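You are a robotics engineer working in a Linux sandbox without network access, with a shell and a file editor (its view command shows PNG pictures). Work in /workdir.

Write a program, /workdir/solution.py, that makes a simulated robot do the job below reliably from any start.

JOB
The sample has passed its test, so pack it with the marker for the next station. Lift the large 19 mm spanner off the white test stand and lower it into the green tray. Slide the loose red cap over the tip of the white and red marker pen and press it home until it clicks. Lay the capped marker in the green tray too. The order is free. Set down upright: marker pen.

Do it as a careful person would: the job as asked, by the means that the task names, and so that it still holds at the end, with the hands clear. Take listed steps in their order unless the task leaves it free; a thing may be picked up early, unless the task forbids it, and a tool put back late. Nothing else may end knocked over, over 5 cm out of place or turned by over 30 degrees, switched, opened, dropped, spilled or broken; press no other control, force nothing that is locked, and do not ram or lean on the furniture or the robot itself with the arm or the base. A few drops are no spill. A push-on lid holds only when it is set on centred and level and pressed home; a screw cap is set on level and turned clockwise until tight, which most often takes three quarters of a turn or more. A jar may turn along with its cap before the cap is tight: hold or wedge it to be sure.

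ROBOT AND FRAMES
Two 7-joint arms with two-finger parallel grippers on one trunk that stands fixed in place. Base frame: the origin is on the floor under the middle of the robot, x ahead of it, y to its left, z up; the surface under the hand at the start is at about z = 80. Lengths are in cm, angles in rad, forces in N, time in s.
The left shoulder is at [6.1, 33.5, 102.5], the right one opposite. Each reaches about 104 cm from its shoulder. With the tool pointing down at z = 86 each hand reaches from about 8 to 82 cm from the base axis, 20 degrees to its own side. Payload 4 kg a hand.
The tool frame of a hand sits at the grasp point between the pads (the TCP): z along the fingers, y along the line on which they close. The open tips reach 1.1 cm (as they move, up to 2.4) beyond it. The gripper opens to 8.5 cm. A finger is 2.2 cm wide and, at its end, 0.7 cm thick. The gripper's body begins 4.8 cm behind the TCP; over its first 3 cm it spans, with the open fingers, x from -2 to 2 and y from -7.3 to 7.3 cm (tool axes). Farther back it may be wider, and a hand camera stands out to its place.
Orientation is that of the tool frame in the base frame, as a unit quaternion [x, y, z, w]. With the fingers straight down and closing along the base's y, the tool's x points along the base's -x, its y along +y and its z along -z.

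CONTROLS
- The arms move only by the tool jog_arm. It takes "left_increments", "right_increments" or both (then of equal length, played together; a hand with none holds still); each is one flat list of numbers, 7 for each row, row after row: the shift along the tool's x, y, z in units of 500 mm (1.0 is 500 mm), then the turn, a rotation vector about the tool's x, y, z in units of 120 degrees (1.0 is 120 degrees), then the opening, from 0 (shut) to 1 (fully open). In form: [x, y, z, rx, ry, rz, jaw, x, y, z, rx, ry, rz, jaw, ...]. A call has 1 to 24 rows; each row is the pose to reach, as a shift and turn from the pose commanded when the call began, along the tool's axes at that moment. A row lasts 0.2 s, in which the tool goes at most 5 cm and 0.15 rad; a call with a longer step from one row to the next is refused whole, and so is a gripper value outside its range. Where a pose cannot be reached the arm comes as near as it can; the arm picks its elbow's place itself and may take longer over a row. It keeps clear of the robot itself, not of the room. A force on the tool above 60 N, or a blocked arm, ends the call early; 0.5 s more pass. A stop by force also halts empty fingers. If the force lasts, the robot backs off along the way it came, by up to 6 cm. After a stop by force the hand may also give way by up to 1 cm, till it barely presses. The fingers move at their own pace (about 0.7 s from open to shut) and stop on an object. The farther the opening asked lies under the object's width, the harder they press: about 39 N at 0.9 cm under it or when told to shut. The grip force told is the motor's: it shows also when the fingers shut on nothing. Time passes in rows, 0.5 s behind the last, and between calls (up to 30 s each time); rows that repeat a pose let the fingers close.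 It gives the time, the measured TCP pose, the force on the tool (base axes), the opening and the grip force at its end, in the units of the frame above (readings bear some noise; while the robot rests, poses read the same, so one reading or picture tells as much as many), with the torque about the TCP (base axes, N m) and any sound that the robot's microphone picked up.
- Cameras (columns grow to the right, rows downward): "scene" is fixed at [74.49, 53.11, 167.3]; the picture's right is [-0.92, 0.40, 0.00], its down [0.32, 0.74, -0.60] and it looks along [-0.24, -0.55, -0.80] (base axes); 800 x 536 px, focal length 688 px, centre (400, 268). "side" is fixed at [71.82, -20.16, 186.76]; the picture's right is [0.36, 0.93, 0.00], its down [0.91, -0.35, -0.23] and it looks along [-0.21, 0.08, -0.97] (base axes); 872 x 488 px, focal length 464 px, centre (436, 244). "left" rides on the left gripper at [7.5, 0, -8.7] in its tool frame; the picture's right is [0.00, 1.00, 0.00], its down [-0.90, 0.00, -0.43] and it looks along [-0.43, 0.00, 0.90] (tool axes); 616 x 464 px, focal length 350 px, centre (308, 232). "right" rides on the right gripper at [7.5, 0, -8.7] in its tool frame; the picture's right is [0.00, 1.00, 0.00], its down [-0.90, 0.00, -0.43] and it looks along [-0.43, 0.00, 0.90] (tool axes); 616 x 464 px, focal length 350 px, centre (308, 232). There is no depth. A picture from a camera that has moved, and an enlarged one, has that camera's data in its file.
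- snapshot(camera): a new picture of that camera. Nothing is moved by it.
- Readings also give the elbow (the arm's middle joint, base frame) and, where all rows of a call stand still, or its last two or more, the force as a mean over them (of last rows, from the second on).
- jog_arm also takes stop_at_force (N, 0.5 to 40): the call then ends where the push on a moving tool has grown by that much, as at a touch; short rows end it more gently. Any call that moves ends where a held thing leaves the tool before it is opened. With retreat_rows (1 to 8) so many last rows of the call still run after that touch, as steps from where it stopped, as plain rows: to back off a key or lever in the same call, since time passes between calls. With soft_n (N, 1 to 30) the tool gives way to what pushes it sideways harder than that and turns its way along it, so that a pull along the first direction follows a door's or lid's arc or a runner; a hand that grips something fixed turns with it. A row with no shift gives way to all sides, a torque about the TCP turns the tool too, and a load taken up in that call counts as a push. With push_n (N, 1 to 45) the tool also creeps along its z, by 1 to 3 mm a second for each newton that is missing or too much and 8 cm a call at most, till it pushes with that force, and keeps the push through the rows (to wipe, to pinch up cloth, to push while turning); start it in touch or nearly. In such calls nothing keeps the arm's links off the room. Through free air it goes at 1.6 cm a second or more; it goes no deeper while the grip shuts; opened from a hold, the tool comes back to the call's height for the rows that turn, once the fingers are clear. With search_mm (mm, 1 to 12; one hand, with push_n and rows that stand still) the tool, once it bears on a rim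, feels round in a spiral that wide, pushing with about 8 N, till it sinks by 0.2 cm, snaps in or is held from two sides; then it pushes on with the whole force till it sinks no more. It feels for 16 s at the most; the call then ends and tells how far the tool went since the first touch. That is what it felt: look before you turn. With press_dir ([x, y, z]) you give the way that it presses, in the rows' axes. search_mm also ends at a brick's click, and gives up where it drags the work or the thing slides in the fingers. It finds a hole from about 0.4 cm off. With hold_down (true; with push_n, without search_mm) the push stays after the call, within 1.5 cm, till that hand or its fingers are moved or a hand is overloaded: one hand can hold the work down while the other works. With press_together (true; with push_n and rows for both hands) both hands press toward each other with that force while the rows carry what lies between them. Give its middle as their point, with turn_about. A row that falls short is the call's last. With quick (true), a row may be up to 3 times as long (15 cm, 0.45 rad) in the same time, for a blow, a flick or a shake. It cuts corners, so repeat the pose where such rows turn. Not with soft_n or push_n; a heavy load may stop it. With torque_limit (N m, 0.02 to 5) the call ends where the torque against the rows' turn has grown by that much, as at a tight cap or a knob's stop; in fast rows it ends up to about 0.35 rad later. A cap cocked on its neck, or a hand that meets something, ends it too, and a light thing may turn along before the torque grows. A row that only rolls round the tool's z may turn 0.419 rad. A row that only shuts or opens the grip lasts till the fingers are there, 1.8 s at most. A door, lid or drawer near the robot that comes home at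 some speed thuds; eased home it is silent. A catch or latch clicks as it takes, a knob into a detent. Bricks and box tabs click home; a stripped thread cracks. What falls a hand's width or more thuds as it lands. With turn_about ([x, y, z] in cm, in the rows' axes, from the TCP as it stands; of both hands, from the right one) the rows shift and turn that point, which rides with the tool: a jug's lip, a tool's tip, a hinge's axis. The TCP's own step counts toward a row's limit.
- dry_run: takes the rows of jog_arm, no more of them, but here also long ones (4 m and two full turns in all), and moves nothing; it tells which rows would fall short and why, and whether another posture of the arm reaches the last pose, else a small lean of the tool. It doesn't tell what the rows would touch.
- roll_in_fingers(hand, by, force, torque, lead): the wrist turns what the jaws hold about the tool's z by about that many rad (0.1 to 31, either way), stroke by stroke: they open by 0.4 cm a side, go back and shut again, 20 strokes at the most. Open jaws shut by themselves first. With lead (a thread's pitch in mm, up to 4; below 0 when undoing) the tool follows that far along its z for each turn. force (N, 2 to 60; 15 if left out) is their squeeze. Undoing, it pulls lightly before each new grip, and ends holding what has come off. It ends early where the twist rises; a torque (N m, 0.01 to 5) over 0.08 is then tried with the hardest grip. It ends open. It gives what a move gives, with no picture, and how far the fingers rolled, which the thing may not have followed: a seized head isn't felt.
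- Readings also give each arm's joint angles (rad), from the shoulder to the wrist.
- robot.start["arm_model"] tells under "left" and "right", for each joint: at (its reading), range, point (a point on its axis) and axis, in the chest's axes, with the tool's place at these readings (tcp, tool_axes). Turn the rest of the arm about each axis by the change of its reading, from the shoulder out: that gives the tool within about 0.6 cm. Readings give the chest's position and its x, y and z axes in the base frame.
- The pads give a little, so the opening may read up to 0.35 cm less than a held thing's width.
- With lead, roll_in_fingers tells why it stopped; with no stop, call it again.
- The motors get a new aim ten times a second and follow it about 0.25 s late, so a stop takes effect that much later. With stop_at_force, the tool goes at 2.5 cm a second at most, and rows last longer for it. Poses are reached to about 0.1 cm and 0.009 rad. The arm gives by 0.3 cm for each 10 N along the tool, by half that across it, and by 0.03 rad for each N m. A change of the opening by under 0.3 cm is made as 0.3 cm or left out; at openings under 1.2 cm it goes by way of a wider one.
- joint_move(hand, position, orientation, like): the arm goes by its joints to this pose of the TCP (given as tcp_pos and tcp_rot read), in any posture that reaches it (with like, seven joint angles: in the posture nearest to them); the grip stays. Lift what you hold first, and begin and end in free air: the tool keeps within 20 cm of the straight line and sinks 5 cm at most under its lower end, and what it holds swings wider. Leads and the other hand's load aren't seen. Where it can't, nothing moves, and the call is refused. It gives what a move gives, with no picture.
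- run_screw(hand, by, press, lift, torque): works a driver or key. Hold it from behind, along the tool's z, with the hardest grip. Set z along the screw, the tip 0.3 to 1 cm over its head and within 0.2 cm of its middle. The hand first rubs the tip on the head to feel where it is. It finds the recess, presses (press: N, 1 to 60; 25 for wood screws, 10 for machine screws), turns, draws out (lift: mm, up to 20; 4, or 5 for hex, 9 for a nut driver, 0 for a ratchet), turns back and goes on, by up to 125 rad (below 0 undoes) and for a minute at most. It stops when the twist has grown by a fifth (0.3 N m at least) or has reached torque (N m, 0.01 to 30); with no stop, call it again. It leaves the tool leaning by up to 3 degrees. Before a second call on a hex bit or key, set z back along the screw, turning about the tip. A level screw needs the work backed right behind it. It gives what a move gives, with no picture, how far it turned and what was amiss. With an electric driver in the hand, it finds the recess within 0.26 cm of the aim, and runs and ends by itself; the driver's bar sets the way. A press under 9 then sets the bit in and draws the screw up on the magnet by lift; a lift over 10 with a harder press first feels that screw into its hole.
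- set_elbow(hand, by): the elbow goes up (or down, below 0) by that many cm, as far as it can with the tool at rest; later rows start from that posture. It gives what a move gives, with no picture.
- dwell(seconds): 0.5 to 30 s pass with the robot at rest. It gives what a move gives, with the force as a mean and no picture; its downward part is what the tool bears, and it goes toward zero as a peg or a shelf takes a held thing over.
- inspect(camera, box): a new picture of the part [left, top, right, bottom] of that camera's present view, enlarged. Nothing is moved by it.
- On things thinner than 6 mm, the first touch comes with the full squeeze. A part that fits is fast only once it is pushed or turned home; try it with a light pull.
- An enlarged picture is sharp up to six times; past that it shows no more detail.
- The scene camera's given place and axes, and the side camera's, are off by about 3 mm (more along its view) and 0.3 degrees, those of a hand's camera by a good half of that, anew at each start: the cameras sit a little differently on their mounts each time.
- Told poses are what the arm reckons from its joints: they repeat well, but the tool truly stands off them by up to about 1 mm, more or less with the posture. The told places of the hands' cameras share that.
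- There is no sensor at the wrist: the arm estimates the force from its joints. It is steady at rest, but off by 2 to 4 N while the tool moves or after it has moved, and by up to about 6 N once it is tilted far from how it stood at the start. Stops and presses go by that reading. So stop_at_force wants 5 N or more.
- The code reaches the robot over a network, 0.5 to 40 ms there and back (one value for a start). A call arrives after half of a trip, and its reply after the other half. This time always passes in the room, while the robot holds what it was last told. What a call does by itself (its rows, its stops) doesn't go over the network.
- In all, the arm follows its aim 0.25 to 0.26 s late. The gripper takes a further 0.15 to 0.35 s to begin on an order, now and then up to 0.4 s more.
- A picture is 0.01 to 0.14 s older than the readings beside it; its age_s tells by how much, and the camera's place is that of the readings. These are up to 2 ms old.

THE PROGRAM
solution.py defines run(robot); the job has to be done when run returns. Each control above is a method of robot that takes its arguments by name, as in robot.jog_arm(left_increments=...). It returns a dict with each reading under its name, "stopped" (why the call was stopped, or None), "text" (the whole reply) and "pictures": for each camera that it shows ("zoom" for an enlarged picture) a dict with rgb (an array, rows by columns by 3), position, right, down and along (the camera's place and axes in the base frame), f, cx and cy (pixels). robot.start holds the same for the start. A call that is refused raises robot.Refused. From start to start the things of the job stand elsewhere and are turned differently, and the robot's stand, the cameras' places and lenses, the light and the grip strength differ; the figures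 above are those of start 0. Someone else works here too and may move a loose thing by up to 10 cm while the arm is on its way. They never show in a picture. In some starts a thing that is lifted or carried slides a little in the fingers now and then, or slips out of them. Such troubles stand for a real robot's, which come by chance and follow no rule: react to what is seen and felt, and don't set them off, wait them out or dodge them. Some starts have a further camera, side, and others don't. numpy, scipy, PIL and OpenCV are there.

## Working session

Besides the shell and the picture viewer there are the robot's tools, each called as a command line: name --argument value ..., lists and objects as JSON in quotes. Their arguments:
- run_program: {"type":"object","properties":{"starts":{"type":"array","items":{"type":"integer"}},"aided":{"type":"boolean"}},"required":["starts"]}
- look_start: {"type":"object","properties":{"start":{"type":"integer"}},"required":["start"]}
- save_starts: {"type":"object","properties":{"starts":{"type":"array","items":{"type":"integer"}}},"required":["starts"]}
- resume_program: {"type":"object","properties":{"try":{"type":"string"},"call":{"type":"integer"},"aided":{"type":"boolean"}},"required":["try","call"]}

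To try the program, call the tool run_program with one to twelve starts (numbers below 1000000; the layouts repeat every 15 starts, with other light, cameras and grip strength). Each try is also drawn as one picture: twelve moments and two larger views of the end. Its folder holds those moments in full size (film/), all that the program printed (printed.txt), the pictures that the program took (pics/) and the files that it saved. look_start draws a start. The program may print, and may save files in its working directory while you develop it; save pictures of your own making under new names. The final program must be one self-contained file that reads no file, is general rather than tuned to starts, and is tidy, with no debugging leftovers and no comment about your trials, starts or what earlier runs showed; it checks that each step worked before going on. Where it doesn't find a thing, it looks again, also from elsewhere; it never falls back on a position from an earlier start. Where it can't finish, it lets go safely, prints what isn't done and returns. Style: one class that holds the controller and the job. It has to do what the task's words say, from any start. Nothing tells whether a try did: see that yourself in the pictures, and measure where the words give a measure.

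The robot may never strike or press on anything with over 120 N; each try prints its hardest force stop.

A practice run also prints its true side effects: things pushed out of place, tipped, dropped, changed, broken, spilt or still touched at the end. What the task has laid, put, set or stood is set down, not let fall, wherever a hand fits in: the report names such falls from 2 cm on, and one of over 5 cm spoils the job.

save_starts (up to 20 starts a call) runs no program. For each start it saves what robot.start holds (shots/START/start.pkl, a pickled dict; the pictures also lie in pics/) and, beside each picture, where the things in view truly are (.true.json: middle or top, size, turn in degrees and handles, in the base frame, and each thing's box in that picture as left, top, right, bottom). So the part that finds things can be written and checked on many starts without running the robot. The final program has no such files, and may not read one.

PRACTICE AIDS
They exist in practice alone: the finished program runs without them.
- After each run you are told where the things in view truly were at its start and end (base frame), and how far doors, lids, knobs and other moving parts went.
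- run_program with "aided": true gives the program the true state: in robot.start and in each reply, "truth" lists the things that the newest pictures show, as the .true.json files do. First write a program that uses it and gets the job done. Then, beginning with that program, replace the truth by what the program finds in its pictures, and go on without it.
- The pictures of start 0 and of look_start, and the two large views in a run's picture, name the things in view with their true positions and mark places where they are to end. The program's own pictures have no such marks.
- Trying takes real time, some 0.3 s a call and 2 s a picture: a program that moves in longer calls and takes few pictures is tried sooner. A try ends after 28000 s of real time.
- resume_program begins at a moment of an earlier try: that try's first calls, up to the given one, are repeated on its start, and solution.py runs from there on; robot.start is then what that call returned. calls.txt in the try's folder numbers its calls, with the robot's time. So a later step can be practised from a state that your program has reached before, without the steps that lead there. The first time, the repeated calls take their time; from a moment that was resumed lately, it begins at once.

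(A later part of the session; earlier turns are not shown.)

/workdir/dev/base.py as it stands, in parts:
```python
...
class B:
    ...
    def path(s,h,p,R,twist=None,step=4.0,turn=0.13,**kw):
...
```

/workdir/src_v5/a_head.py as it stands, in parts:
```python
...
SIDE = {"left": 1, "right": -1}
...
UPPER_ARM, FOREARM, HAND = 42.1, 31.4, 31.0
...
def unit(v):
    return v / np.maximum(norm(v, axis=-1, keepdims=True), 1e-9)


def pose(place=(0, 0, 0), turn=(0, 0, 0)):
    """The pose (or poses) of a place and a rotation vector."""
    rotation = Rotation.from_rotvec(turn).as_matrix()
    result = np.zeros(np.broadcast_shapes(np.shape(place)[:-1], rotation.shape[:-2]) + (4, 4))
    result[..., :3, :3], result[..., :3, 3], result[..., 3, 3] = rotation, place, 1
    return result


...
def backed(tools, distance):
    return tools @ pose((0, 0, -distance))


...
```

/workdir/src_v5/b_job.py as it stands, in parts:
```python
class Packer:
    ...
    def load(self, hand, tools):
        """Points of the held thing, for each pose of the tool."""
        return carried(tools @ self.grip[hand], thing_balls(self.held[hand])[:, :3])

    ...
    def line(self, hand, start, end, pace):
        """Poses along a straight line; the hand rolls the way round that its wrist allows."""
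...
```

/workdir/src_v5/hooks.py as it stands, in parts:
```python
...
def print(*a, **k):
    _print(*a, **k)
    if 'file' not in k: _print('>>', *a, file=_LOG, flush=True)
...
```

```bash
cd /workdir; ls runs/036_start302/film runs/036_start302/pics | head -90 | tr '\n' ' '; echo; awk '{printf "%s:%s:%s  ", $1,$2,$4}' runs/036_start302/calls.txt | fold -w 200; echo; cat src/hooks.py | head -80; cat dev/inject.sh; cat src/x_resume.py
```

```text
runs/036_start302/film: 00_0s.png 01_33s.png 02_50s.png 03_70s.png 04_88s.png 05_107s.png 06_137s.png 07_165s.png 08_197s.png 09_236s.png 10_279s.png 11_318s.png  runs/036_start302/pics: 000_left.json 000_left.png 000_right.json 000_right.png 000_scene.json 000_scene.png 000_side.json 000_side.png 005_left.json 005_left.png 008_left.json 008_left.png 013_right.json 013_right.png 016_right.json 016_right.png 017_scene.json 017_scene.png 018_side.json 018_side.png 022_left.json 022_left.png 024_left.json 024_left.png 039_right.json 039_right.png 042_right.json 042_right.png 046_right.json 046_right.png 052_zoom.json 052_zoom.png 055_left.json 055_left.png 058_left.json 058_left.png 070_right.json 070_right.png 073_right.json 073_right.png 083_right.json 083_right.png 091_right.json 091_right.png 092_left.json 092_left.png 094_right.json 094_right.png 095_left.json 095_left.png 102_left.json 102_left.png 123_left.json 123_left.png 124_right.json 124_right.png 127_right.json 127_right.png 131_right.json 131_right.png 134_right.json 134_right.png 143_left.json 143_left.png 144_right.json 144_right.png 152_right.json 152_right.png 155_right.json 155_right.png 161_right.json 161_right.png 166_right.json 166_right.png 180_left.json 
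1:0.3:dry_run  2:5.2:jog_arm  3:6.6:jog_arm  4:6.6:snapshot  5:6.7:dry_run  6:9.6:jog_arm  7:9.7:snapshot  8:9.8:dry_run  9:14.7:jog_arm  10:16.1:jog_arm  11:16.1:snapshot  12:16.2:dry_run  13:19.0:jo
g_arm  14:19.0:snapshot  15:32.6:snapshot  16:32.7:snapshot  17:33.6:dry_run  18:38.6:jog_arm  19:38.6:snapshot  20:40.7:jog_arm  21:40.7:snapshot  22:41.6:jog_arm  23:44.1:jog_arm  24:44.9:jog_arm  2
5:46.2:jog_arm  26:47.8:jog_arm  27:47.9:dry_run  28:49.7:jog_arm  29:49.9:dry_run  30:54.1:jog_arm  31:54.2:dry_run  32:56.8:jog_arm  33:56.8:snapshot  34:57.0:dry_run  35:59.1:jog_arm  36:59.1:snaps
hot  37:59.3:dry_run  38:63.1:jog_arm  39:63.2:snapshot  40:63.9:dry_run  41:66.0:jog_arm  42:66.2:dry_run  43:70.5:jog_arm  44:70.5:inspect  45:70.9:dry_run  46:74.2:jog_arm  47:74.2:snapshot  48:76.
3:jog_arm  49:76.3:snapshot  50:77.2:jog_arm  51:79.5:jog_arm  52:80.4:jog_arm  53:81.7:jog_arm  54:83.3:jog_arm  55:83.5:dry_run  56:88.4:jog_arm  57:88.8:dry_run  58:92.6:jog_arm  59:92.6:snapshot  
60:94.7:jog_arm  61:94.7:snapshot  62:95.7:jog_arm  63:98.0:jog_arm  64:98.7:jog_arm  65:99.9:jog_arm  66:101.4:jog_arm  67:103.8:dry_run  68:107.1:jog_arm  69:107.1:snapshot  70:107.8:dry_run  71:112
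.8:jog_arm  72:117.9:jog_arm  73:119.8:jog_arm  74:120.8:jog_arm  75:120.8:snapshot  76:121.2:snapshot  77:122.4:jog_arm  78:122.5:snapshot  79:122.9:snapshot  80:124.3:jog_arm  81:128.2:jog_arm  82:1
31.0:jog_arm  83:132.1:jog_arm  84:133.9:jog_arm  85:133.9:snapshot  86:134.5:dry_run  87:137.4:jog_arm  88:137.8:dry_run  89:138.7:jog_arm  90:139.4:jog_arm  91:139.7:dry_run  92:140.5:jog_arm  93:14
1.2:jog_arm  94:141.6:dry_run  95:142.4:jog_arm  96:143.1:jog_arm  97:143.4:dry_run  98:148.4:jog_arm  99:153.3:jog_arm  100:156.2:jog_arm  101:156.5:dry_run  102:159.4:jog_arm  103:159.4:snapshot  10
4:159.5:snapshot  105:161.1:dry_run  106:162.2:jog_arm  107:162.3:snapshot  108:162.4:dry_run  109:164.8:jog_arm  110:164.8:snapshot  111:165.1:dry_run  112:167.6:jog_arm  113:167.6:snapshot  114:168.
7:dry_run  115:169.8:jog_arm  116:173.2:jog_arm  117:176.3:jog_arm  118:177.7:jog_arm  119:179.0:jog_arm  120:181.6:jog_arm  121:181.6:snapshot  122:181.7:snapshot  123:182.1:dry_run  124:185.4:jog_ar
m  125:185.8:dry_run  126:190.0:jog_arm  127:190.4:dry_run  128:194.9:jog_arm  129:195.0:snapshot  130:197.1:jog_arm  131:197.1:snapshot  132:198.0:jog_arm  133:200.6:jog_arm  134:201.3:jog_arm  135:2
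02.7:jog_arm  136:204.2:jog_arm  137:204.2:snapshot  138:206.7:dry_run  139:211.6:jog_arm  140:213.0:jog_arm  141:213.0:snapshot  142:213.9:dry_run  143:215.2:jog_arm  144:216.0:jog_arm  145:219.2:jog
_arm  146:220.5:jog_arm  147:221.2:jog_arm  148:222.4:jog_arm  149:224.1:jog_arm  150:224.3:dry_run  151:228.0:jog_arm  152:228.4:dry_run  153:233.1:jog_arm  154:233.2:snapshot  155:235.2:jog_arm  156
:235.3:snapshot  157:236.2:jog_arm  158:238.7:jog_arm  159:239.4:jog_arm  160:240.6:jog_arm  161:242.1:jog_arm  162:244.7:dry_run  163:246.0:jog_arm  164:246.2:dry_run  165:250.4:jog_arm  166:250.6:dr
y_run  167:253.3:jog_arm  168:253.4:snapshot  169:253.6:dry_run  170:255.6:jog_arm  171:255.6:snapshot  172:255.8:dry_run  173:259.1:jog_arm  174:259.1:snapshot  175:262.2:dry_run  176:264.5:jog_arm  
177:264.9:dry_run  178:269.5:jog_arm  179:269.5:snapshot  180:271.6:jog_arm  181:271.6:snapshot  182:272.5:jog_arm  183:275.0:jog_arm  184:275.8:jog_arm  185:277.1:jog_arm  186:278.6:jog_arm  187:281.
2:dry_run  188:286.2:jog_arm  189:287.1:jog_arm  190:287.3:dry_run  191:291.0:jog_arm  192:291.1:snapshot  193:291.1:snapshot  194:292.0:dry_run  195:293.1:jog_arm  196:296.4:jog_arm  197:298.9:jog_ar
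m  198:300.3:jog_arm  199:301.1:jog_arm  200:302.4:jog_arm  201:304.9:jog_arm  202:305.0:snapshot  203:305.0:inspect  204:305.4:dry_run  205:309.1:jog_arm  206:309.3:dry_run  207:314.2:jog_arm  208:31
5.2:jog_arm  209:315.2:inspect  210:315.7:dry_run  211:318.0:jog_arm  


# ---------------- development hooks ----------------
import time as _time, traceback as _tb, pickle as _pickle
_LOG = open('log.txt', 'w'); _CALLS = open('calls.pkl', 'wb')
def _log(*a):
    print(*a, file=_LOG, flush=True)
def _show(T):
    return '(%.2f %.2f %.2f h%.1f e%.1f)' % (*T[:3, 3], np.degrees(np.arctan2(T[1, 0], T[0, 0])), np.degrees(np.arcsin(np.clip(T[2, 0], -1, 1))))
_TRUE = {}; _NAMES = {'marker': 'marker pen', 'pen': 'marker pen', 'cap': 'marker cap', 'spanner': 'spanner', 'tray': 'pass tray'}
class _Spy:
    def __init__(s, robot): s.r = robot; s.start = robot.start; s.Refused = robot.Refused; s.n = 0; s.t = 0; s.pics = 0
    def __getattr__(s, name):
        def call(**kw):
            s.n += 1
            try: reply = getattr(s.r, name)(**kw)
            except s.r.Refused as e: _log('   REFUSED', name, e); raise
            s.t = reply.get('time_s', s.t)
            if name in ('jog_arm', 'joint_move', 'dry_run'):
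                _pickle.dump((s.n, name, kw, {k: v for k, v in reply.items() if k not in ('pictures', 'truth')}), _CALLS); _CALLS.flush()
            if s.n > 520: raise SystemError('too many calls')
            if name in ('snapshot', 'inspect'):
                s.pics += 1
                for t in reply.get('truth') or []:
                    if 'centre' in t and t['name'] in _TRUE and ('bottle' in t['name'] and 'cap' not in t['name'] or 'beaker' in t['name'] or 'pad' in t['name']) and norm(np.subtract(t['centre'], _TRUE[t['name']][0])) > 0.12: _log('   !! MOVED', t['name'], _TRUE[t['name']], t['centre'], s.n)
                    if 'centre' in t: _TRUE[t['name']] = (t['centre'], t.get('yaw'), t.get('tilt'), s.n)
            extra = [l for l in reply['text'].split('\n') if l and not l.startswith(('left_', 'right_', 'chest', 'time_s', 'left joints allow', 'right joints allow', 'stops so far'))]
            opts = {k: v for k, v in kw.items() if 'increments' not in k}
            if name == 'jog_arm' and (extra or opts):
                h = 'left' if 'left_increments' in kw else 'right'
                _log('   #%d jog' % s.n, h, list(opts), reply[h + '_tcp_pos'], 'F', reply[h + '_contact_force'], 'w', reply[h + '_width'], ' | '.join(extra).replace('the force on the tool changed by as much as was asked','touch').split('; the commanded')[0][:170])
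            if name == 'dry_run' and 'short' in reply['text']: _log('   #%d dry' % s.n, __import__('re').sub(r'row [\d, ]+ \(', '(', reply['text'])[:130].replace('\n', ' | '))
            return reply
        return call
def _wrap(name, after):
    plain = getattr(Packer, name)
    def wrapped(self, *a, **k):
        t0 = _time.process_time()
        result = plain(self, *a, **k)
        _log('#%d %.0fs %s' % (self.robot.n, self.robot.t, name), after(self, result, *a, **k), 'cpu %.1f' % (_time.process_time() - t0))
        return result
    setattr(Packer, name, wrapped)
_LAST = []
_match = match
def match(name, poses, pictures, *a, **k):
    r = _match(name, poses, pictures, *a, **k)
    if len(poses) in (1, 3): _LAST.extend(np.round(r, 2).tolist())
    return r
def _scores():
    r = list(_LAST)[-7:]; _LAST.clear(); return r
_wrap('search', lambda s, r, name, pics, *a: f"{name} {_show(s.rests[name]) if r else 'NOT SEEN'} {_scores()} n{len(pics)} true {_TRUE.get(_NAMES[name])}")
_wrap('look_in_hand', lambda s, r, hand, *a: f"{hand} {r} grip {_show(s.grip[hand])} at {_show(s.held_pose(hand))} {_scores()} true {_TRUE.get(_NAMES[s.held[hand]])}")
_wrap('close_in', lambda s, r, hand, name, g, l: f"{hand} {name} " + ('None' if r is None else 'tool %s z %s in thing %s crowd %.2f' % (_show(r), np.round(r[:3, 2], 2), np.round((inv(s.rests[name]) @ r)[:3, 3], 2), s.crowding(hand, r[None], 4.0, name, True)[0])))
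_wrap('find_mouth', lambda s, r, hand: f"{_show(s.rests['cap'])} true {_TRUE.get('marker cap')}")
_hol = hollowness
def hollowness(c, p):
    r = _hol(c, p); _log('   hollow %.2f' % r, np.round(carried(inv(c), p['position'][None])[0])); return r
_wrap('pick', lambda s, r, hand, name, *a: f"{hand} {name} {r} " + (f"grip {_show(s.grip[hand])} w {s.now[hand + '_width']}" if r else ''))
_wrap('put', lambda s, r, hand, tray=False, *a: f"{hand} tray={tray} {r} " + ' '.join(f'{k}{_show(v)}' for k, v in s.rests.items()))
_wrap('meeting', lambda s, r: f"{_show(r[0])} right z {np.round((r[0] @ inv(s.grip['right']))[:3, 2], 2)} left z {np.round((r[0] @ r[1] @ inv(s.grip['left']))[:3, 2], 2)}")
_wrap('sight_joint', lambda s, r: f"{r} {np.round(s.cap_on_marker()[:3, 3], 2)} tilt {np.round(np.degrees(s.cap_on_marker()[1:3, 0]), 1)} L {_show(s.grip['left'])} R {_show(s.grip['right'])} {_scores()}")
_wrap('cap_marker', lambda s, r: '')
_wrap('check_tray', lambda s, r: f'face down {s.face_down}')
_wrap('seize', lambda s, r, hand, name, T: f"{hand} {name} {_show(T)} z {np.round(s.tool(hand)[:3, 2], 2)} F {s.now[hand + '_contact_force']} w {s.now[hand + '_width']}")
_wrap('survey', lambda s, r: (_pickle.dump({k: v for k, v in s.__dict__.items() if k in ('bare', 'field', 'pad', 'rests')}, open('map.pkl', 'wb')), f'pad {s.pad}')[1])
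_print = print
def print(*a, **k):
    _print(*a, **k)
    if 'file' not in k: _print('>>', *a, file=_LOG, flush=True)
def run(robot):
    spy = _Spy(robot)
    try: Packer(spy).work()
    except Exception: print(_tb.format_exc()[-1200:])
    print('calls', spy.n, 'pictures', spy.pics, 'time', spy.t)
#!/bin/sh
# usage: inject.sh "{layout: [(name, hand, nth long carry, share), ...]}"
cd /workdir
python3 - "$1" <<'P'
import sys,pickle
sys.path.insert(0,'dev'); from t2 import truth
L=[truth(s)['pass tray']['centre'][:2]+truth(s)['spanner']['centre'][:2] for s in range(15)]
s=open('src/x_drop.py').read().replace('= PLAN','= '+sys.argv[1]).replace('= LAYOUTS','= '+repr([list(map(float,l)) for l in L]))
open('/tmp/x_drop.py','w').write(s)
P
dev/build.sh dev /tmp/x_drop.py

import glob as _glob, json as _json
from PIL import Image as _Image
def _pic(run, n, cam='*'):
    f = _glob.glob(f'/workdir/runs/{run}/pics/{n:03d}_{cam}.png')[0]
    c = _json.load(open(f[:-3] + 'json'))
    return prepared({**{k: np.array(v) if isinstance(v, list) else v for k, v in c.items()}, 'rgb': np.array(_Image.open(f).convert('RGB'))})
def run(robot):
    spy = _Spy(robot); now = robot.start
    spy.start = _pickle.load(open(f'/workdir/shots/{_RUN.split("start")[1]}/start.pkl', 'rb'))
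    p = Packer(spy)
    names = sorted(f.split('/')[-1][:-4] for f in _glob.glob(f'/workdir/runs/{_RUN}/pics/*.png'))
    hands = [n for n in names if not n.startswith('000')][:4]
    p.sweep = lambda posts: [_pic(_RUN, int(n[:3]), n[4:]) for n in hands]
    p.snapshot = lambda cam: [_pic(_RUN, int(n[:3]), cam) for n in names if n[4:] == cam][1]
    p.survey(); del p.sweep, p.snapshot
    p.survey = lambda: None
    p.now = now; p.opening = {h: min(now[h + '_width'], OPEN) for h in SIDE}
    try:
        _state(p); p.work()
    except Exception: print(_tb.format_exc()[-1200:])
    print('calls', spy.n, 'pictures', spy.pics, 'time', spy.t)
```

View /workdir/runs/036_start302/film/06_137s.png

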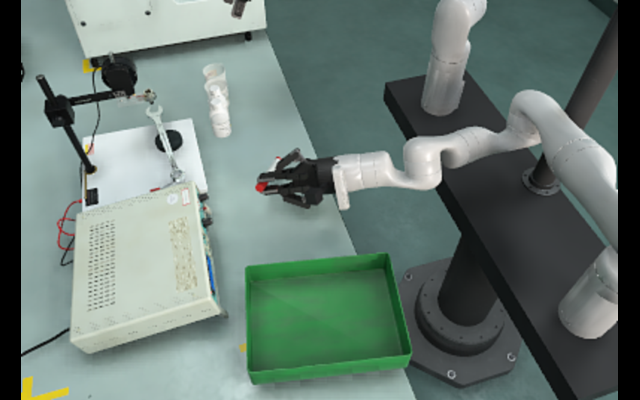

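```bash
cd /workdir; cat > solution.py <<'E'
def run(robot):
    s = robot.start
    print(s["text"])
E
for f in 091_right 092_left 102_left; do python3 -c "
import json;c=json.load(open('runs/036_start302/pics/$f.json'));print('$f',{k:c[k] for k in c if k in('position','along','right','time_s')})"; done
```

```text
091_right {'position': [62.25, -9.68, 98.25], 'right': [0.8839, -0.4025, -0.2381], 'along': [-0.2152, 0.1021, -0.9713]}
092_left {'position': [56.04, 7.95, 94.11], 'right': [0.0777, -0.3856, 0.9194], 'along': [0.7298, -0.6062, -0.316]}
102_left {'position': [52.91, 1.57, 91.74], 'right': [0.0611, -0.4202, 0.9054], 'along': [0.6986, -0.6299, -0.3394]}
```

resume_program --try "036_start302" --call 87

```text
start 302: the program ran to its end; ended at 137 s after 0 calls; force stops 0; side effects: marker/cap is still touched; picture: runs/037_start302/film.png
truly, at the start (base frame, cm): spanner middle [78.2, -27.9, 85.6], turned -82.0 degrees; pass tray top [55.9, 22.0, 80.4], turned -10.0 degrees; marker pen middle [61.9, -6.9, 80.9], turned -90.0 degrees; bottle cap middle [65.2, -33.0, 88.8], turned -123.0 degrees; bottle cap middle [64.7, -38.0, 88.8], turned -98.0 degrees; pass tray middle [55.9, 22.0, 83.0], turned -10.0 degrees; marker cap middle [55.9, -17.0, 82.2], turned -90.0 degrees; nickel electrolyte bottle middle [65.2, -33.0, 84.7], turned -123.0 degrees; chrome electrolyte bottle middle [64.7, -38.0, 84.7], turned -98.0 degrees; water beaker middle [64.0, -43.4, 83.1], turned -138.0 degrees; stop key middle [73.7, 5.0, 87.9], slid to -0.0 (shut 0.0, open 0.2); list key middle [73.5, 1.3, 87.9], slid to -0.0 (shut 0.0, open 0.2); save key middle [73.4, 5.0, 85.7], slid to -0.0 (shut 0.0, open 0.2); start key middle [73.3,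 3.1, 85.7], slid to -0.0 (shut 0.0, open 0.2); end point knob middle [72.5, -1.9, 86.3], turned to 0.0 degrees (shut -60.0, open 60.0); mode key middle [73.3, 1.3, 85.7], slid to -0.0 (shut 0.0, open 0.2)
truly, at the end (base frame, cm): spanner middle [78.2, -27.9, 85.6], turned -82.0 degrees; pass tray top [55.9, 22.0, 80.4], turned -10.0 degrees; marker pen middle [57.4, -12.3, 85.0], turned -28.0 degrees; marker cap middle [60.0, -8.1, 86.7], turned 146.0 degrees; balance knob middle [72.4, -8.3, 86.5], turned to 0.0 degrees (shut -120.0, open 120.0); reset button middle [72.4, -5.7, 86.0], slid to -0.0 (shut 0.0, open 0.2); end point knob middle [72.5, -1.9, 86.3], turned to 0.0 degrees (shut -60.0, open 60.0); right tilt foot middle [72.7, -9.3, 81.9], turned to -0.0 degrees (shut 0.0, open 95.0); mode key middle [73.3, 1.3, 85.7], slid to -0.0 (shut 0.0, open 0.2); list key middle [73.5, 1.3, 87.9], slid to -0.0 (shut 0.0, open 0.2); start key middle [73.3, 3.1, 85.7], slid to -0.0 (shut 0.0, open 0.2); save key middle [73.4, 5.0, 85.7], slid to -0.0 (shut 0.0, open 0.2); stop key middle [73.7, 5.0, 87.9], slid to -0.0 (shut 0.0, open 0.2); bottle cap middle [64.7, -38.0, 88.8], turned -98.0 degrees; bottle cap middle [65.2, -33.0, 88.8], turned -123.0 degrees; crocodile clip middle [79.9, -14.6, 84.2], turned -158.0 degrees
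truly, parts that move: stop key slides from 0 (shut) to 2 (open) mm: -0 at the start, -0 to -0 on the way, -0 at the end; list key slides from 0 (shut) to 2 (open) mm: -0 at the start, -0 to -0 on the way, -0 at the end; save key slides from 0 (shut) to 2 (open) mm: -0 at the start, -0 to -0 on the way, -0 at the end; start key slides from 0 (shut) to 2 (open) mm: -0 at the start, -0 to -0 on the way, -0 at the end; end point knob turns from -60 (shut) to 60 (open) degrees: 0 at the start, 0 to 0 on the way, 0 at the end; mode key slides from 0 (shut) to 2 (open) mm: -0 at the start, -0 to -0 on the way, -0 at the end; left tilt foot turns from 0 (shut) to 95 (open) degrees: -0 at the start, -0 to -0 on the way, -0 at the end; test cell slides from -2 (shut) to 4 (open) mm: -2 at the start, -2 to -2 on the way, -2 at the end
time_s: 137.4
left_tcp_pos: [58.44, -7.4, 87.12]
left_tcp_rot: [0.7, 0.33, 0.469, 0.426]
left_contact_force: [-1.0, 1.1, 2.3]
left_wrist_torque: [0.19, 0.33, -0.09]
left_width: 2.0
left_gripper_force: 31.8
left_joint angles: [1.768, 1.852, 1.56, 2.04, 0.26, -0.637, 3.042]
left_elbow: [-0.81, -6.7, 90.21]
right_tcp_pos: [57.3, -39.27, 108.91]
right_tcp_rot: [0.969, -0.005, 0.23, -0.09]
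right_contact_force: [-1.8, 1.1, -0.4]
right_wrist_torque: [-0.09, -0.01, -0.34]
right_width: 8.53
right_gripper_force: 0.1
right_joint angles: [-1.004, 0.342, -0.963, 1.583, 0.063, 0.909, 0.096]
right_elbow: [12.6, -45.0, 142.31]
right joints allow a turn about the tool's z of: [3.491, -3.84]
chest position: [0.0, 0.0, 102.49]
chest axes: [[1.0, -0.0001, 0.0], [0.0001, 1.0, 0.0], [0.0, 0.0, 1.0]]
```

```bash
cd /workdir; cat > solution.py <<'E'
def run(robot):
    s = robot.start
    print({k: s.get(k) for k in ("time_s", "left_tcp_pos", "left_tcp_rot", "left_joint angles", "left_elbow", "right_tcp_pos", "right_tcp_rot")})
E
```

```text
(no output)
```

resume_program --try "036_start302" --call 68

```text
start 302: the program ran to its end; ended at 107 s after 0 calls; force stops 0; side effects: marker/cap tipped; marker is still touched; marker/cap is still touched; picture: runs/038_start302/film.png
truly, at the start (base frame, cm): spanner middle [78.2, -27.9, 85.6], turned -82.0 degrees; pass tray top [55.9, 22.0, 80.4], turned -10.0 degrees; marker pen middle [61.9, -6.9, 80.9], turned -90.0 degrees; bottle cap middle [65.2, -33.0, 88.8], turned -123.0 degrees; bottle cap middle [64.7, -38.0, 88.8], turned -98.0 degrees; pass tray middle [55.9, 22.0, 83.0], turned -10.0 degrees; marker cap middle [55.9, -17.0, 82.2], turned -90.0 degrees; nickel electrolyte bottle middle [65.2, -33.0, 84.7], turned -123.0 degrees; chrome electrolyte bottle middle [64.7, -38.0, 84.7], turned -98.0 degrees; water beaker middle [64.0, -43.4, 83.1], turned -138.0 degrees; stop key middle [73.7, 5.0, 87.9], slid to -0.0 (shut 0.0, open 0.2); list key middle [73.5, 1.3, 87.9], slid to -0.0 (shut 0.0, open 0.2); save key middle [73.4, 5.0, 85.7], slid to -0.0 (shut 0.0, open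 0.2); start key middle [73.3, 3.1, 85.7], slid to -0.0 (shut 0.0, open 0.2); end point knob middle [72.5, -1.9, 86.3], turned to 0.0 degrees (shut -60.0, open 60.0); mode key middle [73.3, 1.3, 85.7], slid to -0.0 (shut 0.0, open 0.2)
truly, at the end (base frame, cm): spanner middle [78.2, -27.9, 85.6], turned -82.0 degrees; pass tray top [55.9, 22.0, 80.4], turned -10.0 degrees; marker pen middle [58.7, -10.2, 86.1], turned -27.0 degrees; marker cap middle [57.0, 16.1, 84.2], turned 37.0 degrees; pass tray middle [55.9, 22.0, 83.0], turned -10.0 degrees; balance knob middle [72.4, -8.3, 86.5], turned to 0.0 degrees (shut -120.0, open 120.0); reset button middle [72.4, -5.7, 86.0], slid to -0.0 (shut 0.0, open 0.2); right tilt foot middle [72.7, -9.3, 81.9], turned to -0.0 degrees (shut 0.0, open 95.0); end point knob middle [72.5, -1.9, 86.3], turned to 0.0 degrees (shut -60.0, open 60.0); left tilt foot middle [73.4, 15.5, 81.9], turned to -0.0 degrees (shut 0.0, open 95.0); mode key middle [73.3, 1.3, 85.7], slid to -0.0 (shut 0.0, open 0.2); list key middle [73.5, 1.3, 87.9], slid to -0.0 (shut 0.0, open 0.2); save key middle [73.4, 5.0, 85.7], slid to -0.0 (shut 0.0, open 0.2); stop key middle [73.7, 5.0, 87.9], slid to -0.0 (shut 0.0, open 0.2); start key middle [73.3, 3.1, 85.7], slid to -0.0 (shut 0.0, open 0.2); crocodile clip middle [79.9, -14.6, 84.2], turned -158.0 degrees
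truly, parts that move: stop key slides from 0 (shut) to 2 (open) mm: -0 at the start, -0 to -0 on the way, -0 at the end; list key slides from 0 (shut) to 2 (open) mm: -0 at the start, -0 to -0 on the way, -0 at the end; save key slides from 0 (shut) to 2 (open) mm: -0 at the start, -0 to -0 on the way, -0 at the end; start key slides from 0 (shut) to 2 (open) mm: -0 at the start, -0 to -0 on the way, -0 at the end; end point knob turns from -60 (shut) to 60 (open) degrees: 0 at the start, 0 to 0 on the way, 0 at the end; mode key slides from 0 (shut) to 2 (open) mm: -0 at the start, -0 to -0 on the way, -0 at the end; left tilt foot turns from 0 (shut) to 95 (open) degrees: -0 at the start, -0 to -0 on the way, -0 at the end; test cell slides from -2 (shut) to 4 (open) mm: -2 at the start, -2 to -2 on the way, -2 at the end
{'time_s': 107.1, 'left_tcp_pos': [57.05, 16.23, 85.97], 'left_tcp_rot': [0.881, -0.465, 0.077, 0.042], 'left_joint angles': [0.55, 0.672, 0.483, 1.625, -0.567, 0.857, 1.161], 'left_elbow': [28.79, 19.7, 135.21], 'right_tcp_pos': [58.68, -11.27, 87.5], 'right_tcp_rot': [0.828, 0.502, 0.122, -0.218]}
```

resume_program --try "036_start302" --call 71

```text
start 302: the program ran to its end; ended at 113 s after 0 calls; force stops 0; side effects: marker/cap tipped; marker is still touched; marker/cap is still touched; picture: runs/039_start302/film.png
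truly, at the start (base frame, cm): spanner middle [78.2, -27.9, 85.6], turned -82.0 degrees; pass tray top [55.9, 22.0, 80.4], turned -10.0 degrees; marker pen middle [61.9, -6.9, 80.9], turned -90.0 degrees; bottle cap middle [65.2, -33.0, 88.8], turned -123.0 degrees; bottle cap middle [64.7, -38.0, 88.8], turned -98.0 degrees; pass tray middle [55.9, 22.0, 83.0], turned -10.0 degrees; marker cap middle [55.9, -17.0, 82.2], turned -90.0 degrees; nickel electrolyte bottle middle [65.2, -33.0, 84.7], turned -123.0 degrees; chrome electrolyte bottle middle [64.7, -38.0, 84.7], turned -98.0 degrees; water beaker middle [64.0, -43.4, 83.1], turned -138.0 degrees; stop key middle [73.7, 5.0, 87.9], slid to -0.0 (shut 0.0, open 0.2); list key middle [73.5, 1.3, 87.9], slid to -0.0 (shut 0.0, open 0.2); save key middle [73.4, 5.0, 85.7], slid to -0.0 (shut 0.0, open 0.2); start key middle [73.3, 3.1, 85.7], slid to -0.0 (shut 0.0, open 0.2); end point knob middle [72.5, -1.9, 86.3], turned to 0.0 degrees (shut -60.0, open 60.0); mode key middle [73.3, 1.3, 85.7], slid to -0.0 (shut 0.0, open 0.2)
truly, at the end (base frame, cm): spanner middle [78.2, -27.9, 85.6], turned -82.0 degrees; pass tray top [55.9, 22.0, 80.4], turned -10.0 degrees; marker pen middle [58.7, -10.1, 86.1], turned -28.0 degrees; marker cap middle [58.6, 8.8, 88.9], turned -151.0 degrees; balance knob middle [72.4, -8.3, 86.5], turned to 0.0 degrees (shut -120.0, open 120.0); right tilt foot middle [72.7, -9.3, 81.9], turned to -0.0 degrees (shut 0.0, open 95.0); pass tray middle [55.9, 22.0, 83.0], turned -10.0 degrees; end point knob middle [72.5, -1.9, 86.3], turned to 0.0 degrees (shut -60.0, open 60.0); save key middle [73.4, 5.0, 85.7], slid to -0.0 (shut 0.0, open 0.2); start key middle [73.3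, 3.1, 85.7], slid to -0.0 (shut 0.0, open 0.2); mode key middle [73.3, 1.3, 85.7], slid to -0.0 (shut 0.0, open 0.2); left tilt foot middle [73.4, 15.5, 81.9], turned to -0.0 degrees (shut 0.0, open 95.0); crocodile clip middle [79.9, -14.6, 84.2], turned -158.0 degrees; bottle cap middle [65.2, -33.0, 88.8], turned -123.0 degrees; clip lever middle [80.9, -15.3, 84.2], turned to -0.0 degrees (shut 0.0, open 26.0); nickel electrolyte bottle middle [65.2, -33.0, 84.7], turned -123.0 degrees
truly, parts that move: stop key slides from 0 (shut) to 2 (open) mm: -0 at the start, -0 to -0 on the way, -0 at the end; list key slides from 0 (shut) to 2 (open) mm: -0 at the start, -0 to -0 on the way, -0 at the end; save key slides from 0 (shut) to 2 (open) mm: -0 at the start, -0 to -0 on the way, -0 at the end; start key slides from 0 (shut) to 2 (open) mm: -0 at the start, -0 to -0 on the way, -0 at the end; end point knob turns from -60 (shut) to 60 (open) degrees: 0 at the start, 0 to 0 on the way, 0 at the end; mode key slides from 0 (shut) to 2 (open) mm: -0 at the start, -0 to -0 on the way, -0 at the end; balance knob turns from -120 (shut) to 120 (open) degrees: 0 at the start, 0 to 0 on the way, 0 at the end; right tilt foot turns from 0 (shut) to 95 (open) degrees: -0 at the start, -0 to -0 on the way, -0 at the end
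{'time_s': 112.8, 'left_tcp_pos': [57.5, 9.18, 90.1], 'left_tcp_rot': [-0.189, 0.929, -0.181, 0.263], 'left_joint angles': [0.489, 0.473, 0.058, 2.026, -0.065, -0.007, 2.358], 'left_elbow': [23.19, 24.5, 139.91], 'right_tcp_pos': [58.66, -11.25, 87.49], 'right_tcp_rot': [0.828, 0.501, 0.122, -0.218]}
```

resume_program --try "036_start302" --call 72

```text
start 302: the program ran to its end; ended at 117 s after 0 calls; force stops 0; side effects: marker/cap tipped; marker/cap is still touched; picture: runs/040_start302/film.png
truly, at the start (base frame, cm): spanner middle [78.2, -27.9, 85.6], turned -82.0 degrees; pass tray top [55.9, 22.0, 80.4], turned -10.0 degrees; marker pen middle [61.9, -6.9, 80.9], turned -90.0 degrees; bottle cap middle [65.2, -33.0, 88.8], turned -123.0 degrees; bottle cap middle [64.7, -38.0, 88.8], turned -98.0 degrees; pass tray middle [55.9, 22.0, 83.0], turned -10.0 degrees; marker cap middle [55.9, -17.0, 82.2], turned -90.0 degrees; nickel electrolyte bottle middle [65.2, -33.0, 84.7], turned -123.0 degrees; chrome electrolyte bottle middle [64.7, -38.0, 84.7], turned -98.0 degrees; water beaker middle [64.0, -43.4, 83.1], turned -138.0 degrees; stop key middle [73.7, 5.0, 87.9], slid to -0.0 (shut 0.0, open 0.2); list key middle [73.5, 1.3, 87.9], slid to -0.0 (shut 0.0, open 0.2); save key middle [73.4, 5.0, 85.7], slid to -0.0 (shut 0.0, open 0.2); start key middle [73.3, 3.1, 85.7], slid to -0.0 (shut 0.0, open 0.2); end point knob middle [72.5, -1.9, 86.3], turned to 0.0 degrees (shut -60.0, open 60.0); mode key middle [73.3, 1.3, 85.7], slid to -0.0 (shut 0.0, open 0.2)
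truly, at the end (base frame, cm): spanner middle [78.2, -27.9, 85.6], turned -82.0 degrees; pass tray top [55.9, 22.0, 80.4], turned -10.0 degrees; marker pen middle [55.1, -9.9, 80.9], turned -47.0 degrees; marker cap middle [63.0, 1.6, 89.8], turned 162.0 degrees; end point knob middle [72.5, -1.9, 86.3], turned to 0.0 degrees (shut -60.0, open 60.0); mode key middle [73.3, 1.3, 85.7], slid to -0.0 (shut 0.0, open 0.2); start key middle [73.3, 3.1, 85.7], slid to -0.0 (shut 0.0, open 0.2); save key middle [73.4, 5.0, 85.7], slid to -0.0 (shut 0.0, open 0.2); balance knob middle [72.4, -8.3, 86.5], turned to 0.0 degrees (shut -120.0, open 120.0); right tilt foot middle [72.7, -9.3, 81.9], turned to -0.0 degrees (shut 0.0, open 95.0); left tilt foot middle [73.4, 15.5, 81.9], turned to -0.0 degrees (shut 0.0, open 95.0); pass tray middle [55.9, 22.0, 83.0], turned -10.0 degrees; crocodile clip middle [79.9, -14.6, 84.2], turned -158.0 degrees; clip lever middle [80.9, -15.3, 84.2], turned to -0.0 degrees (shut 0.0, open 26.0); bottle cap middle [65.2, -33.0, 88.8], turned -123.0 degrees; nickel electrolyte bottle middle [65.2, -33.0, 84.7], turned -123.0 degrees
truly, parts that move: stop key slides from 0 (shut) to 2 (open) mm: -0 at the start, -0 to -0 on the way, -0 at the end; list key slides from 0 (shut) to 2 (open) mm: -0 at the start, -0 to -0 on the way, -0 at the end; save key slides from 0 (shut) to 2 (open) mm: -0 at the start, -0 to -0 on the way, -0 at the end; start key slides from 0 (shut) to 2 (open) mm: -0 at the start, -0 to -0 on the way, -0 at the end; end point knob turns from -60 (shut) to 60 (open) degrees: 0 at the start, 0 to 0 on the way, 0 at the end; mode key slides from 0 (shut) to 2 (open) mm: -0 at the start, -0 to -0 on the way, -0 at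 the end; balance knob turns from -120 (shut) to 120 (open) degrees: 0 at the start, 0 to 0 on the way, 0 at the end; right tilt foot turns from 0 (shut) to 95 (open) degrees: -0 at the start, -0 to -0 on the way, -0 at the end
{'time_s': 117.2, 'left_tcp_pos': [61.52, 2.24, 90.36], 'left_tcp_rot': [0.594, 0.561, 0.297, 0.494], 'left_joint angles': [1.539, 1.559, 1.543, 2.192, 0.393, -0.956, 2.712], 'left_elbow': [8.49, -9.0, 102.31], 'right_tcp_pos': [58.52, -10.24, 87.17], 'right_tcp_rot': [0.874, 0.437, 0.098, -0.19]}
```

resume_program --try "036_start302" --call 74

```text
start 302: the program ran to its end; ended at 121 s after 0 calls; force stops 0; side effects: marker/cap tipped; marker is still touched; marker/cap is still touched; picture: runs/041_start302/film.png
truly, at the start (base frame, cm): spanner middle [78.2, -27.9, 85.6], turned -82.0 degrees; pass tray top [55.9, 22.0, 80.4], turned -10.0 degrees; marker pen middle [61.9, -6.9, 80.9], turned -90.0 degrees; bottle cap middle [65.2, -33.0, 88.8], turned -123.0 degrees; bottle cap middle [64.7, -38.0, 88.8], turned -98.0 degrees; pass tray middle [55.9, 22.0, 83.0], turned -10.0 degrees; marker cap middle [55.9, -17.0, 82.2], turned -90.0 degrees; nickel electrolyte bottle middle [65.2, -33.0, 84.7], turned -123.0 degrees; chrome electrolyte bottle middle [64.7, -38.0, 84.7], turned -98.0 degrees; water beaker middle [64.0, -43.4, 83.1], turned -138.0 degrees; stop key middle [73.7, 5.0, 87.9], slid to -0.0 (shut 0.0, open 0.2); list key middle [73.5, 1.3, 87.9], slid to -0.0 (shut 0.0, open 0.2); save key middle [73.4, 5.0, 85.7], slid to -0.0 (shut 0.0, open 0.2); start key middle [73.3, 3.1, 85.7], slid to -0.0 (shut 0.0, open 0.2); end point knob middle [72.5, -1.9, 86.3], turned to 0.0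 degrees (shut -60.0, open 60.0); mode key middle [73.3, 1.3, 85.7], slid to -0.0 (shut 0.0, open 0.2)
truly, at the end (base frame, cm): spanner middle [78.2, -27.9, 85.6], turned -82.0 degrees; pass tray top [55.9, 22.0, 80.4], turned -10.0 degrees; marker pen middle [58.7, -10.1, 86.1], turned -28.0 degrees; marker cap middle [63.7, -1.6, 89.3], turned 146.0 degrees; end point knob middle [72.5, -1.9, 86.3], turned to 0.0 degrees (shut -60.0, open 60.0); mode key middle [73.3, 1.3, 85.7], slid to -0.0 (shut 0.0, open 0.2); start key middle [73.3, 3.1, 85.7], slid to -0.0 (shut 0.0, open 0.2); balance knob middle [72.4, -8.3, 86.5], turned to 0.0 degrees (shut -120.0, open 120.0); save key middle [73.4, 5.0, 85.7], slid to -0.0 (shut 0.0, open 0.2); right tilt foot middle [72.7, -9.3, 81.9], turned to -0.0 degrees (shut 0.0, open 95.0); left tilt foot middle [73.4, 15.5, 81.9], turned to -0.0 degrees (shut 0.0, open 95.0); crocodile clip middle [79.9, -14.6, 84.2], turned -158.0 degrees; bottle cap middle [65.2, -33.0, 88.8], turned -123.0 degrees; clip lever middle [80.9, -15.3, 84.2], turned to -0.0 degrees (shut 0.0, open 26.0); nickel electrolyte bottle middle [65.2, -33.0, 84.7], turned -123.0 degrees; thickness meter middle [85.2, 2.8, 84.9], turned -92.0 degrees
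truly, parts that move: stop key slides from 0 (shut) to 2 (open) mm: -0 at the start, -0 to -0 on the way, -0 at the end; list key slides from 0 (shut) to 2 (open) mm: -0 at the start, -0 to -0 on the way, -0 at the end; save key slides from 0 (shut) to 2 (open) mm: -0 at the start, -0 to -0 on the way, -0 at the end; start key slides from 0 (shut) to 2 (open) mm: -0 at the start, -0 to -0 on the way, -0 at the end; end point knob turns from -60 (shut) to 60 (open) degrees: 0 at the start, 0 to 0 on the way, 0 at the end; mode key slides from 0 (shut) to 2 (open) mm: -0 at the start, -0 to -0 on the way, -0 at the end; balance knob turns from -120 (shut) to 120 (open) degrees: 0 at the start, 0 to 0 on the way, 0 at the end; right tilt foot turns from 0 (shut) to 95 (open) degrees: -0 at the start, -0 to -0 on the way, -0 at the end
{'time_s': 120.7, 'left_tcp_pos': [62.03, -0.96, 89.84], 'left_tcp_rot': [0.681, 0.356, 0.477, 0.427], 'left_joint angles': [1.625, 1.962, 1.731, 2.115, 0.342, -0.829, 2.84], 'left_elbow': [5.19, -5.7, 85.91], 'right_tcp_pos': [58.67, -11.24, 87.49], 'right_tcp_rot': [0.828, 0.501, 0.122, -0.218]}
```

```bash
cd /workdir; cp dev/final_c.py solution.py; cat > dev/post.py <<'E'
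import glob,pickle,numpy as np,sys
def calls(f):
    with open(f,'rb') as h:
        while True:
            try: yield pickle.load(h)
            except EOFError: return
n=0
for f in sorted(glob.glob('/workdir/runs/*/calls.pkl')):
    if f.split('/')[-2]<(sys.argv[1] if len(sys.argv)>1 else '015'): continue
    C=[c for c in calls(f) if c[1]!='dry_run']
    if not C: continue
    n+=1
    out=[]
    for h in('left','right'):
        q=np.array([c[3][h+'_joint angles'] for c in C]); e=np.array([c[3][h+'_elbow'] for c in C])
        if q[:,5].min()<0 or e[:,2].min()<112:
            i=e[:,2].argmin(); out.append(f"{h} negq6 {[C[k][0] for k in np.where(q[:,5]<0)[0]][:1]} x{(q[:,5]<0).sum()} lowelbow {e[i].round()} #{C[i][0]} q {q[i].round(1)}")
    b=sum('blocked' in c[3]['text'] for c in C); r=sum('out of reach' in c[3]['text'] for c in C)
    if out or b or r: print(f.split('/')[-2],'blocked',b,'oor',r,*out)
print(n)
E
python3 dev/post.py; python3 - <<'E'
import pickle
s=pickle.load(open('/workdir/shots/0/start.pkl','rb'))
print(s['arm_model']['left']['range'], s['arm_model']['right']['range'])
E
```

```text
017_start20 blocked 0 oor 0 left negq6 [69] x17 lowelbow [ 17.  -6. 113.] #95 q [ 1.3  1.3  1.3  2.   0.2 -0.1  1.6]
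018_start19 blocked 0 oor 0 right negq6 [112] x6 lowelbow [ 41. -51. 117.] #112 q [-0.4  1.2 -1.3  2.   0.1 -0.2  0.7]
019_start31 blocked 0 oor 0 left negq6 [] x0 lowelbow [ 45.  46. 112.] #53 q [-0.3  1.4 -0.9  1.1 -0.2  1.1  0.4]
019_start34 blocked 0 oor 0 left negq6 [] x0 lowelbow [ 33.   2. 111.] #100 q [ 0.9  1.4  0.5  0.8  0.6  1.9 -2.1]
020_start15 blocked 0 oor 0 right negq6 [] x0 lowelbow [ 46. -43. 111.] #75 q [-0.2  1.4 -1.1  0.9  0.2  1.4  1.7]
020_start43 blocked 0 oor 0 left negq6 [] x0 lowelbow [ 46.  41. 112.] #53 q [-0.2  1.4 -0.7  0.9 -0.4  1.4  0.5]
021_start46 blocked 1 oor 0 left negq6 [119] x121 lowelbow [44. 49. 97.] #380 q [-0.4  1.7 -1.7  1.1 -2.6 -1.2  0.6] right negq6 [] x0 lowelbow [ 27. -68. 111.] #49 q [-1.   1.4 -1.5  1.7  0.4  0.6  0.4]
021_start50 blocked 0 oor 0 right negq6 [] x0 lowelbow [ 22. -72.  98.] #129 q [-1.2  1.7 -1.   2.  -1.1  0.6 -2.2]
022_start43 blocked 0 oor 0 right negq6 [] x0 lowelbow [ 36. -62.  98.] #177 q [-0.7  1.7 -1.4  1.8 -0.6  0.3 -0.8]
022_start50 blocked 0 oor 0 right negq6 [] x0 lowelbow [ 36. -62. 110.] #217 q [-0.8  1.4 -1.1  1.9 -1.   0.4 -0.5]
027_start117 blocked 0 oor 0 left negq6 [2] x25 lowelbow [ 41.  14. 116.] #9 q [ 0.5  1.3 -0.6  0.5 -2.7 -1.1 -2.7]
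029_start117 blocked 0 oor 0 left negq6 [6] x1 lowelbow [ 39.  12. 117.] #16 q [ 0.6  1.2 -0.3  0.6  0.1  1.1  0.5]
035_start231 blocked 0 oor 0 left negq6 [72] x10 lowelbow [ 37.  12. 122.] #126 q [ 0.6  1.1 -0.3  0.8  0.2  1.2  0.8]
51
[[-3.05433, 3.05433], [-2.19911, 2.19911], [-3.05433, 3.05433], [0.03491, 2.53073], [-3.05433, 3.05433], [-2.04204, 2.04204], [-3.05433, 3.05433]] [[-3.05433, 3.05433], [-2.19911, 2.19911], [-3.05433, 3.05433], [0.03491, 2.53073], [-3.05433, 3.05433], [-2.04204, 2.04204], [-3.05433, 3.05433]]
```

```bash
cd /workdir; cat > dev/post2.py <<'E'
import glob,pickle,numpy as np,sys,re
sys.path.insert(0,'/workdir'); import solution as S
from solution import *
def calls(f):
    with open(f,'rb') as h:
        while True:
            try: yield pickle.load(h)
            except EOFError: return
def inward(sh,T):
    arm=backed(T,HAND)[:3,3]-sh; st=norm(arm); line=unit(arm)
    c=np.clip((FOREARM**2+st**2-UPPER_ARM**2)/(2*FOREARM*st),-1,1); up=unit(Z-line*line[2]); s=np.sqrt(1-c*c)
    f=line*c-up*s; d=-line*s-up*c
    return st,np.arccos(T[:3,2]@f),T[:3,2]@d
st=pickle.load(open('/workdir/shots/0/start.pkl','rb'))
sh={h:st["chest position"]+np.dot(st["arm_model"][h]["point"][1],st["chest axes"]) for h in SIDE}
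for f in sorted(glob.glob('/workdir/runs/*/calls.pkl')):
    if f.split('/')[-2]<'017': continue
    C=[c for c in calls(f) if c[1]=='jog_arm' and 'push_n' in c[2]]
    if not C: continue
    r=C[-1][3]; o=[]
    for h in SIDE:
        T=pose(r[h+'_tcp_pos'],Rotation.from_quat(r[h+'_tcp_rot']).as_rotvec())
        o.append('%s z %s st %.0f bend %.2f in %.2f q567 %s ez %.0f'%(h[0],T[:3,2].round(1),*inward(sh[h],T),np.round(r[h+'_joint angles'][4:],1),r[h+'_elbow'][2]))
    if 'hollow' in open(f[:-9]+'log.txt').read() or f.split('/')[-2]>'035': print(f.split('/')[-2],*o)
T=pose([62.03,-0.96,89.84],Rotation.from_quat([0.681,0.356,0.477,0.427]).as_rotvec()); print(inward(sh['left'],T))
E
python3 dev/post2.py; sed -n 1,40p dev/stub.py
```

```text
017_start20 l z [ 0.7 -0.5 -0.6] st 41 bend 0.56 in -0.51 q567 [ 0.2 -0.6  1.3] ez 133 r z [-0.3  0.6 -0.8] st 58 bend 1.31 in 0.79 q567 [0.3 1.2 0.8] ez 122
021_start46 l z [ 0.8 -0.4 -0.5] st 40 bend 0.70 in -0.61 q567 [-0.6 -1.1 -0.2] ez 124 r z [-0.3  0.5 -0.8] st 65 bend 1.42 in 0.83 q567 [0.2 1.3 0.7] ez 120
035_start229 l z [-0.3 -0.8 -0.5] st 60 bend 1.39 in 0.55 q567 [-0.6  1.2  0.3] ez 124 r z [ 0.   0.6 -0.8] st 53 bend 0.92 in 0.50 q567 [0.6 0.8 0.9] ez 120
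035_start230 l z [-0.3 -0.8 -0.5] st 61 bend 1.32 in 0.50 q567 [-0.7  1.2  0.3] ez 124 r z [ 0.   0.6 -0.8] st 52 bend 0.98 in 0.54 q567 [0.6 0.8 1. ] ez 120
035_start231 l z [ 0.5 -0.7 -0.5] st 46 bend 0.51 in -0.40 q567 [-2.5  0.5 -1.8] ez 133 r z [-0.2  0.7 -0.7] st 64 bend 1.43 in 0.75 q567 [0.4 1.3 1.5] ez 116
035_start232 l z [ 0.3 -0.9 -0.4] st 41 bend 1.07 in -0.21 q567 [-1.8  0.9 -2. ] ez 129 r z [-0.3  0.5 -0.8] st 60 bend 1.25 in 0.75 q567 [0.6 1.2 0.9] ez 115
035_start233 l z [ 0.2 -0.8 -0.6] st 44 bend 0.88 in 0.05 q567 [-1.3  0.6  0.6] ez 133 r z [-0.3  0.5 -0.8] st 63 bend 1.39 in 0.79 q567 [0.1 1.3 1.7] ez 121
035_start235 l z [-0.1 -0.8 -0.5] st 51 bend 1.06 in 0.26 q567 [-0.8  0.7  0.3] ez 128 r z [-0.2  0.6 -0.8] st 52 bend 1.13 in 0.66 q567 [0.5 1.  1.3] ez 119
(np.float64(38.36278039649262), np.float64(1.3007609561152318), np.float64(-0.815833784270709))
import sys,pickle,json,glob,time
sys.path.insert(0,'/workdir/dev')
from t2 import *
exec(open('/workdir/src/b_job.py').read())
class FakeRobot:
    class Refused(Exception): pass
    def __init__(s,start): s.start=pickle.load(open(f'/workdir/shots/{start%15}/start.pkl','rb'))
    def dry_run(s,**k): return {'text':''}
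def stub(run):
    s=int(run.split('start')[1])
    p=Packer(FakeRobot(s)); p.now=dict(p.now)
    p.__dict__.update(pickle.load(open(f'/workdir/runs/{run}/map.pkl','rb')))
    filled=p.field<0; p.field=ndimage.distance_transform_edt(~filled)-ndimage.distance_transform_edt(filled)+filled-.5 # signed
    cells=level_grid(1.0,BENCH)[:,:,0]
    p.front=cells[np.argmax(p.bare.sum(axis=1)>15),0,0]
    return p
def settool(p,hand,T):
    p.now[hand+'_tcp_pos']=T[:3,3].tolist(); p.now[hand+'_tcp_rot']=Rotation.from_matrix(T[:3,:3]).as_quat().tolist()
def toolof(p,hand,x):
    f=p.first_pictures[hand]; a=pose(x['position']); a[:3,:3]=x['axes']; b=pose(f['position']); b[:3,:3]=f['axes']
    return a@inv(b)@p.first_tools[hand]
```

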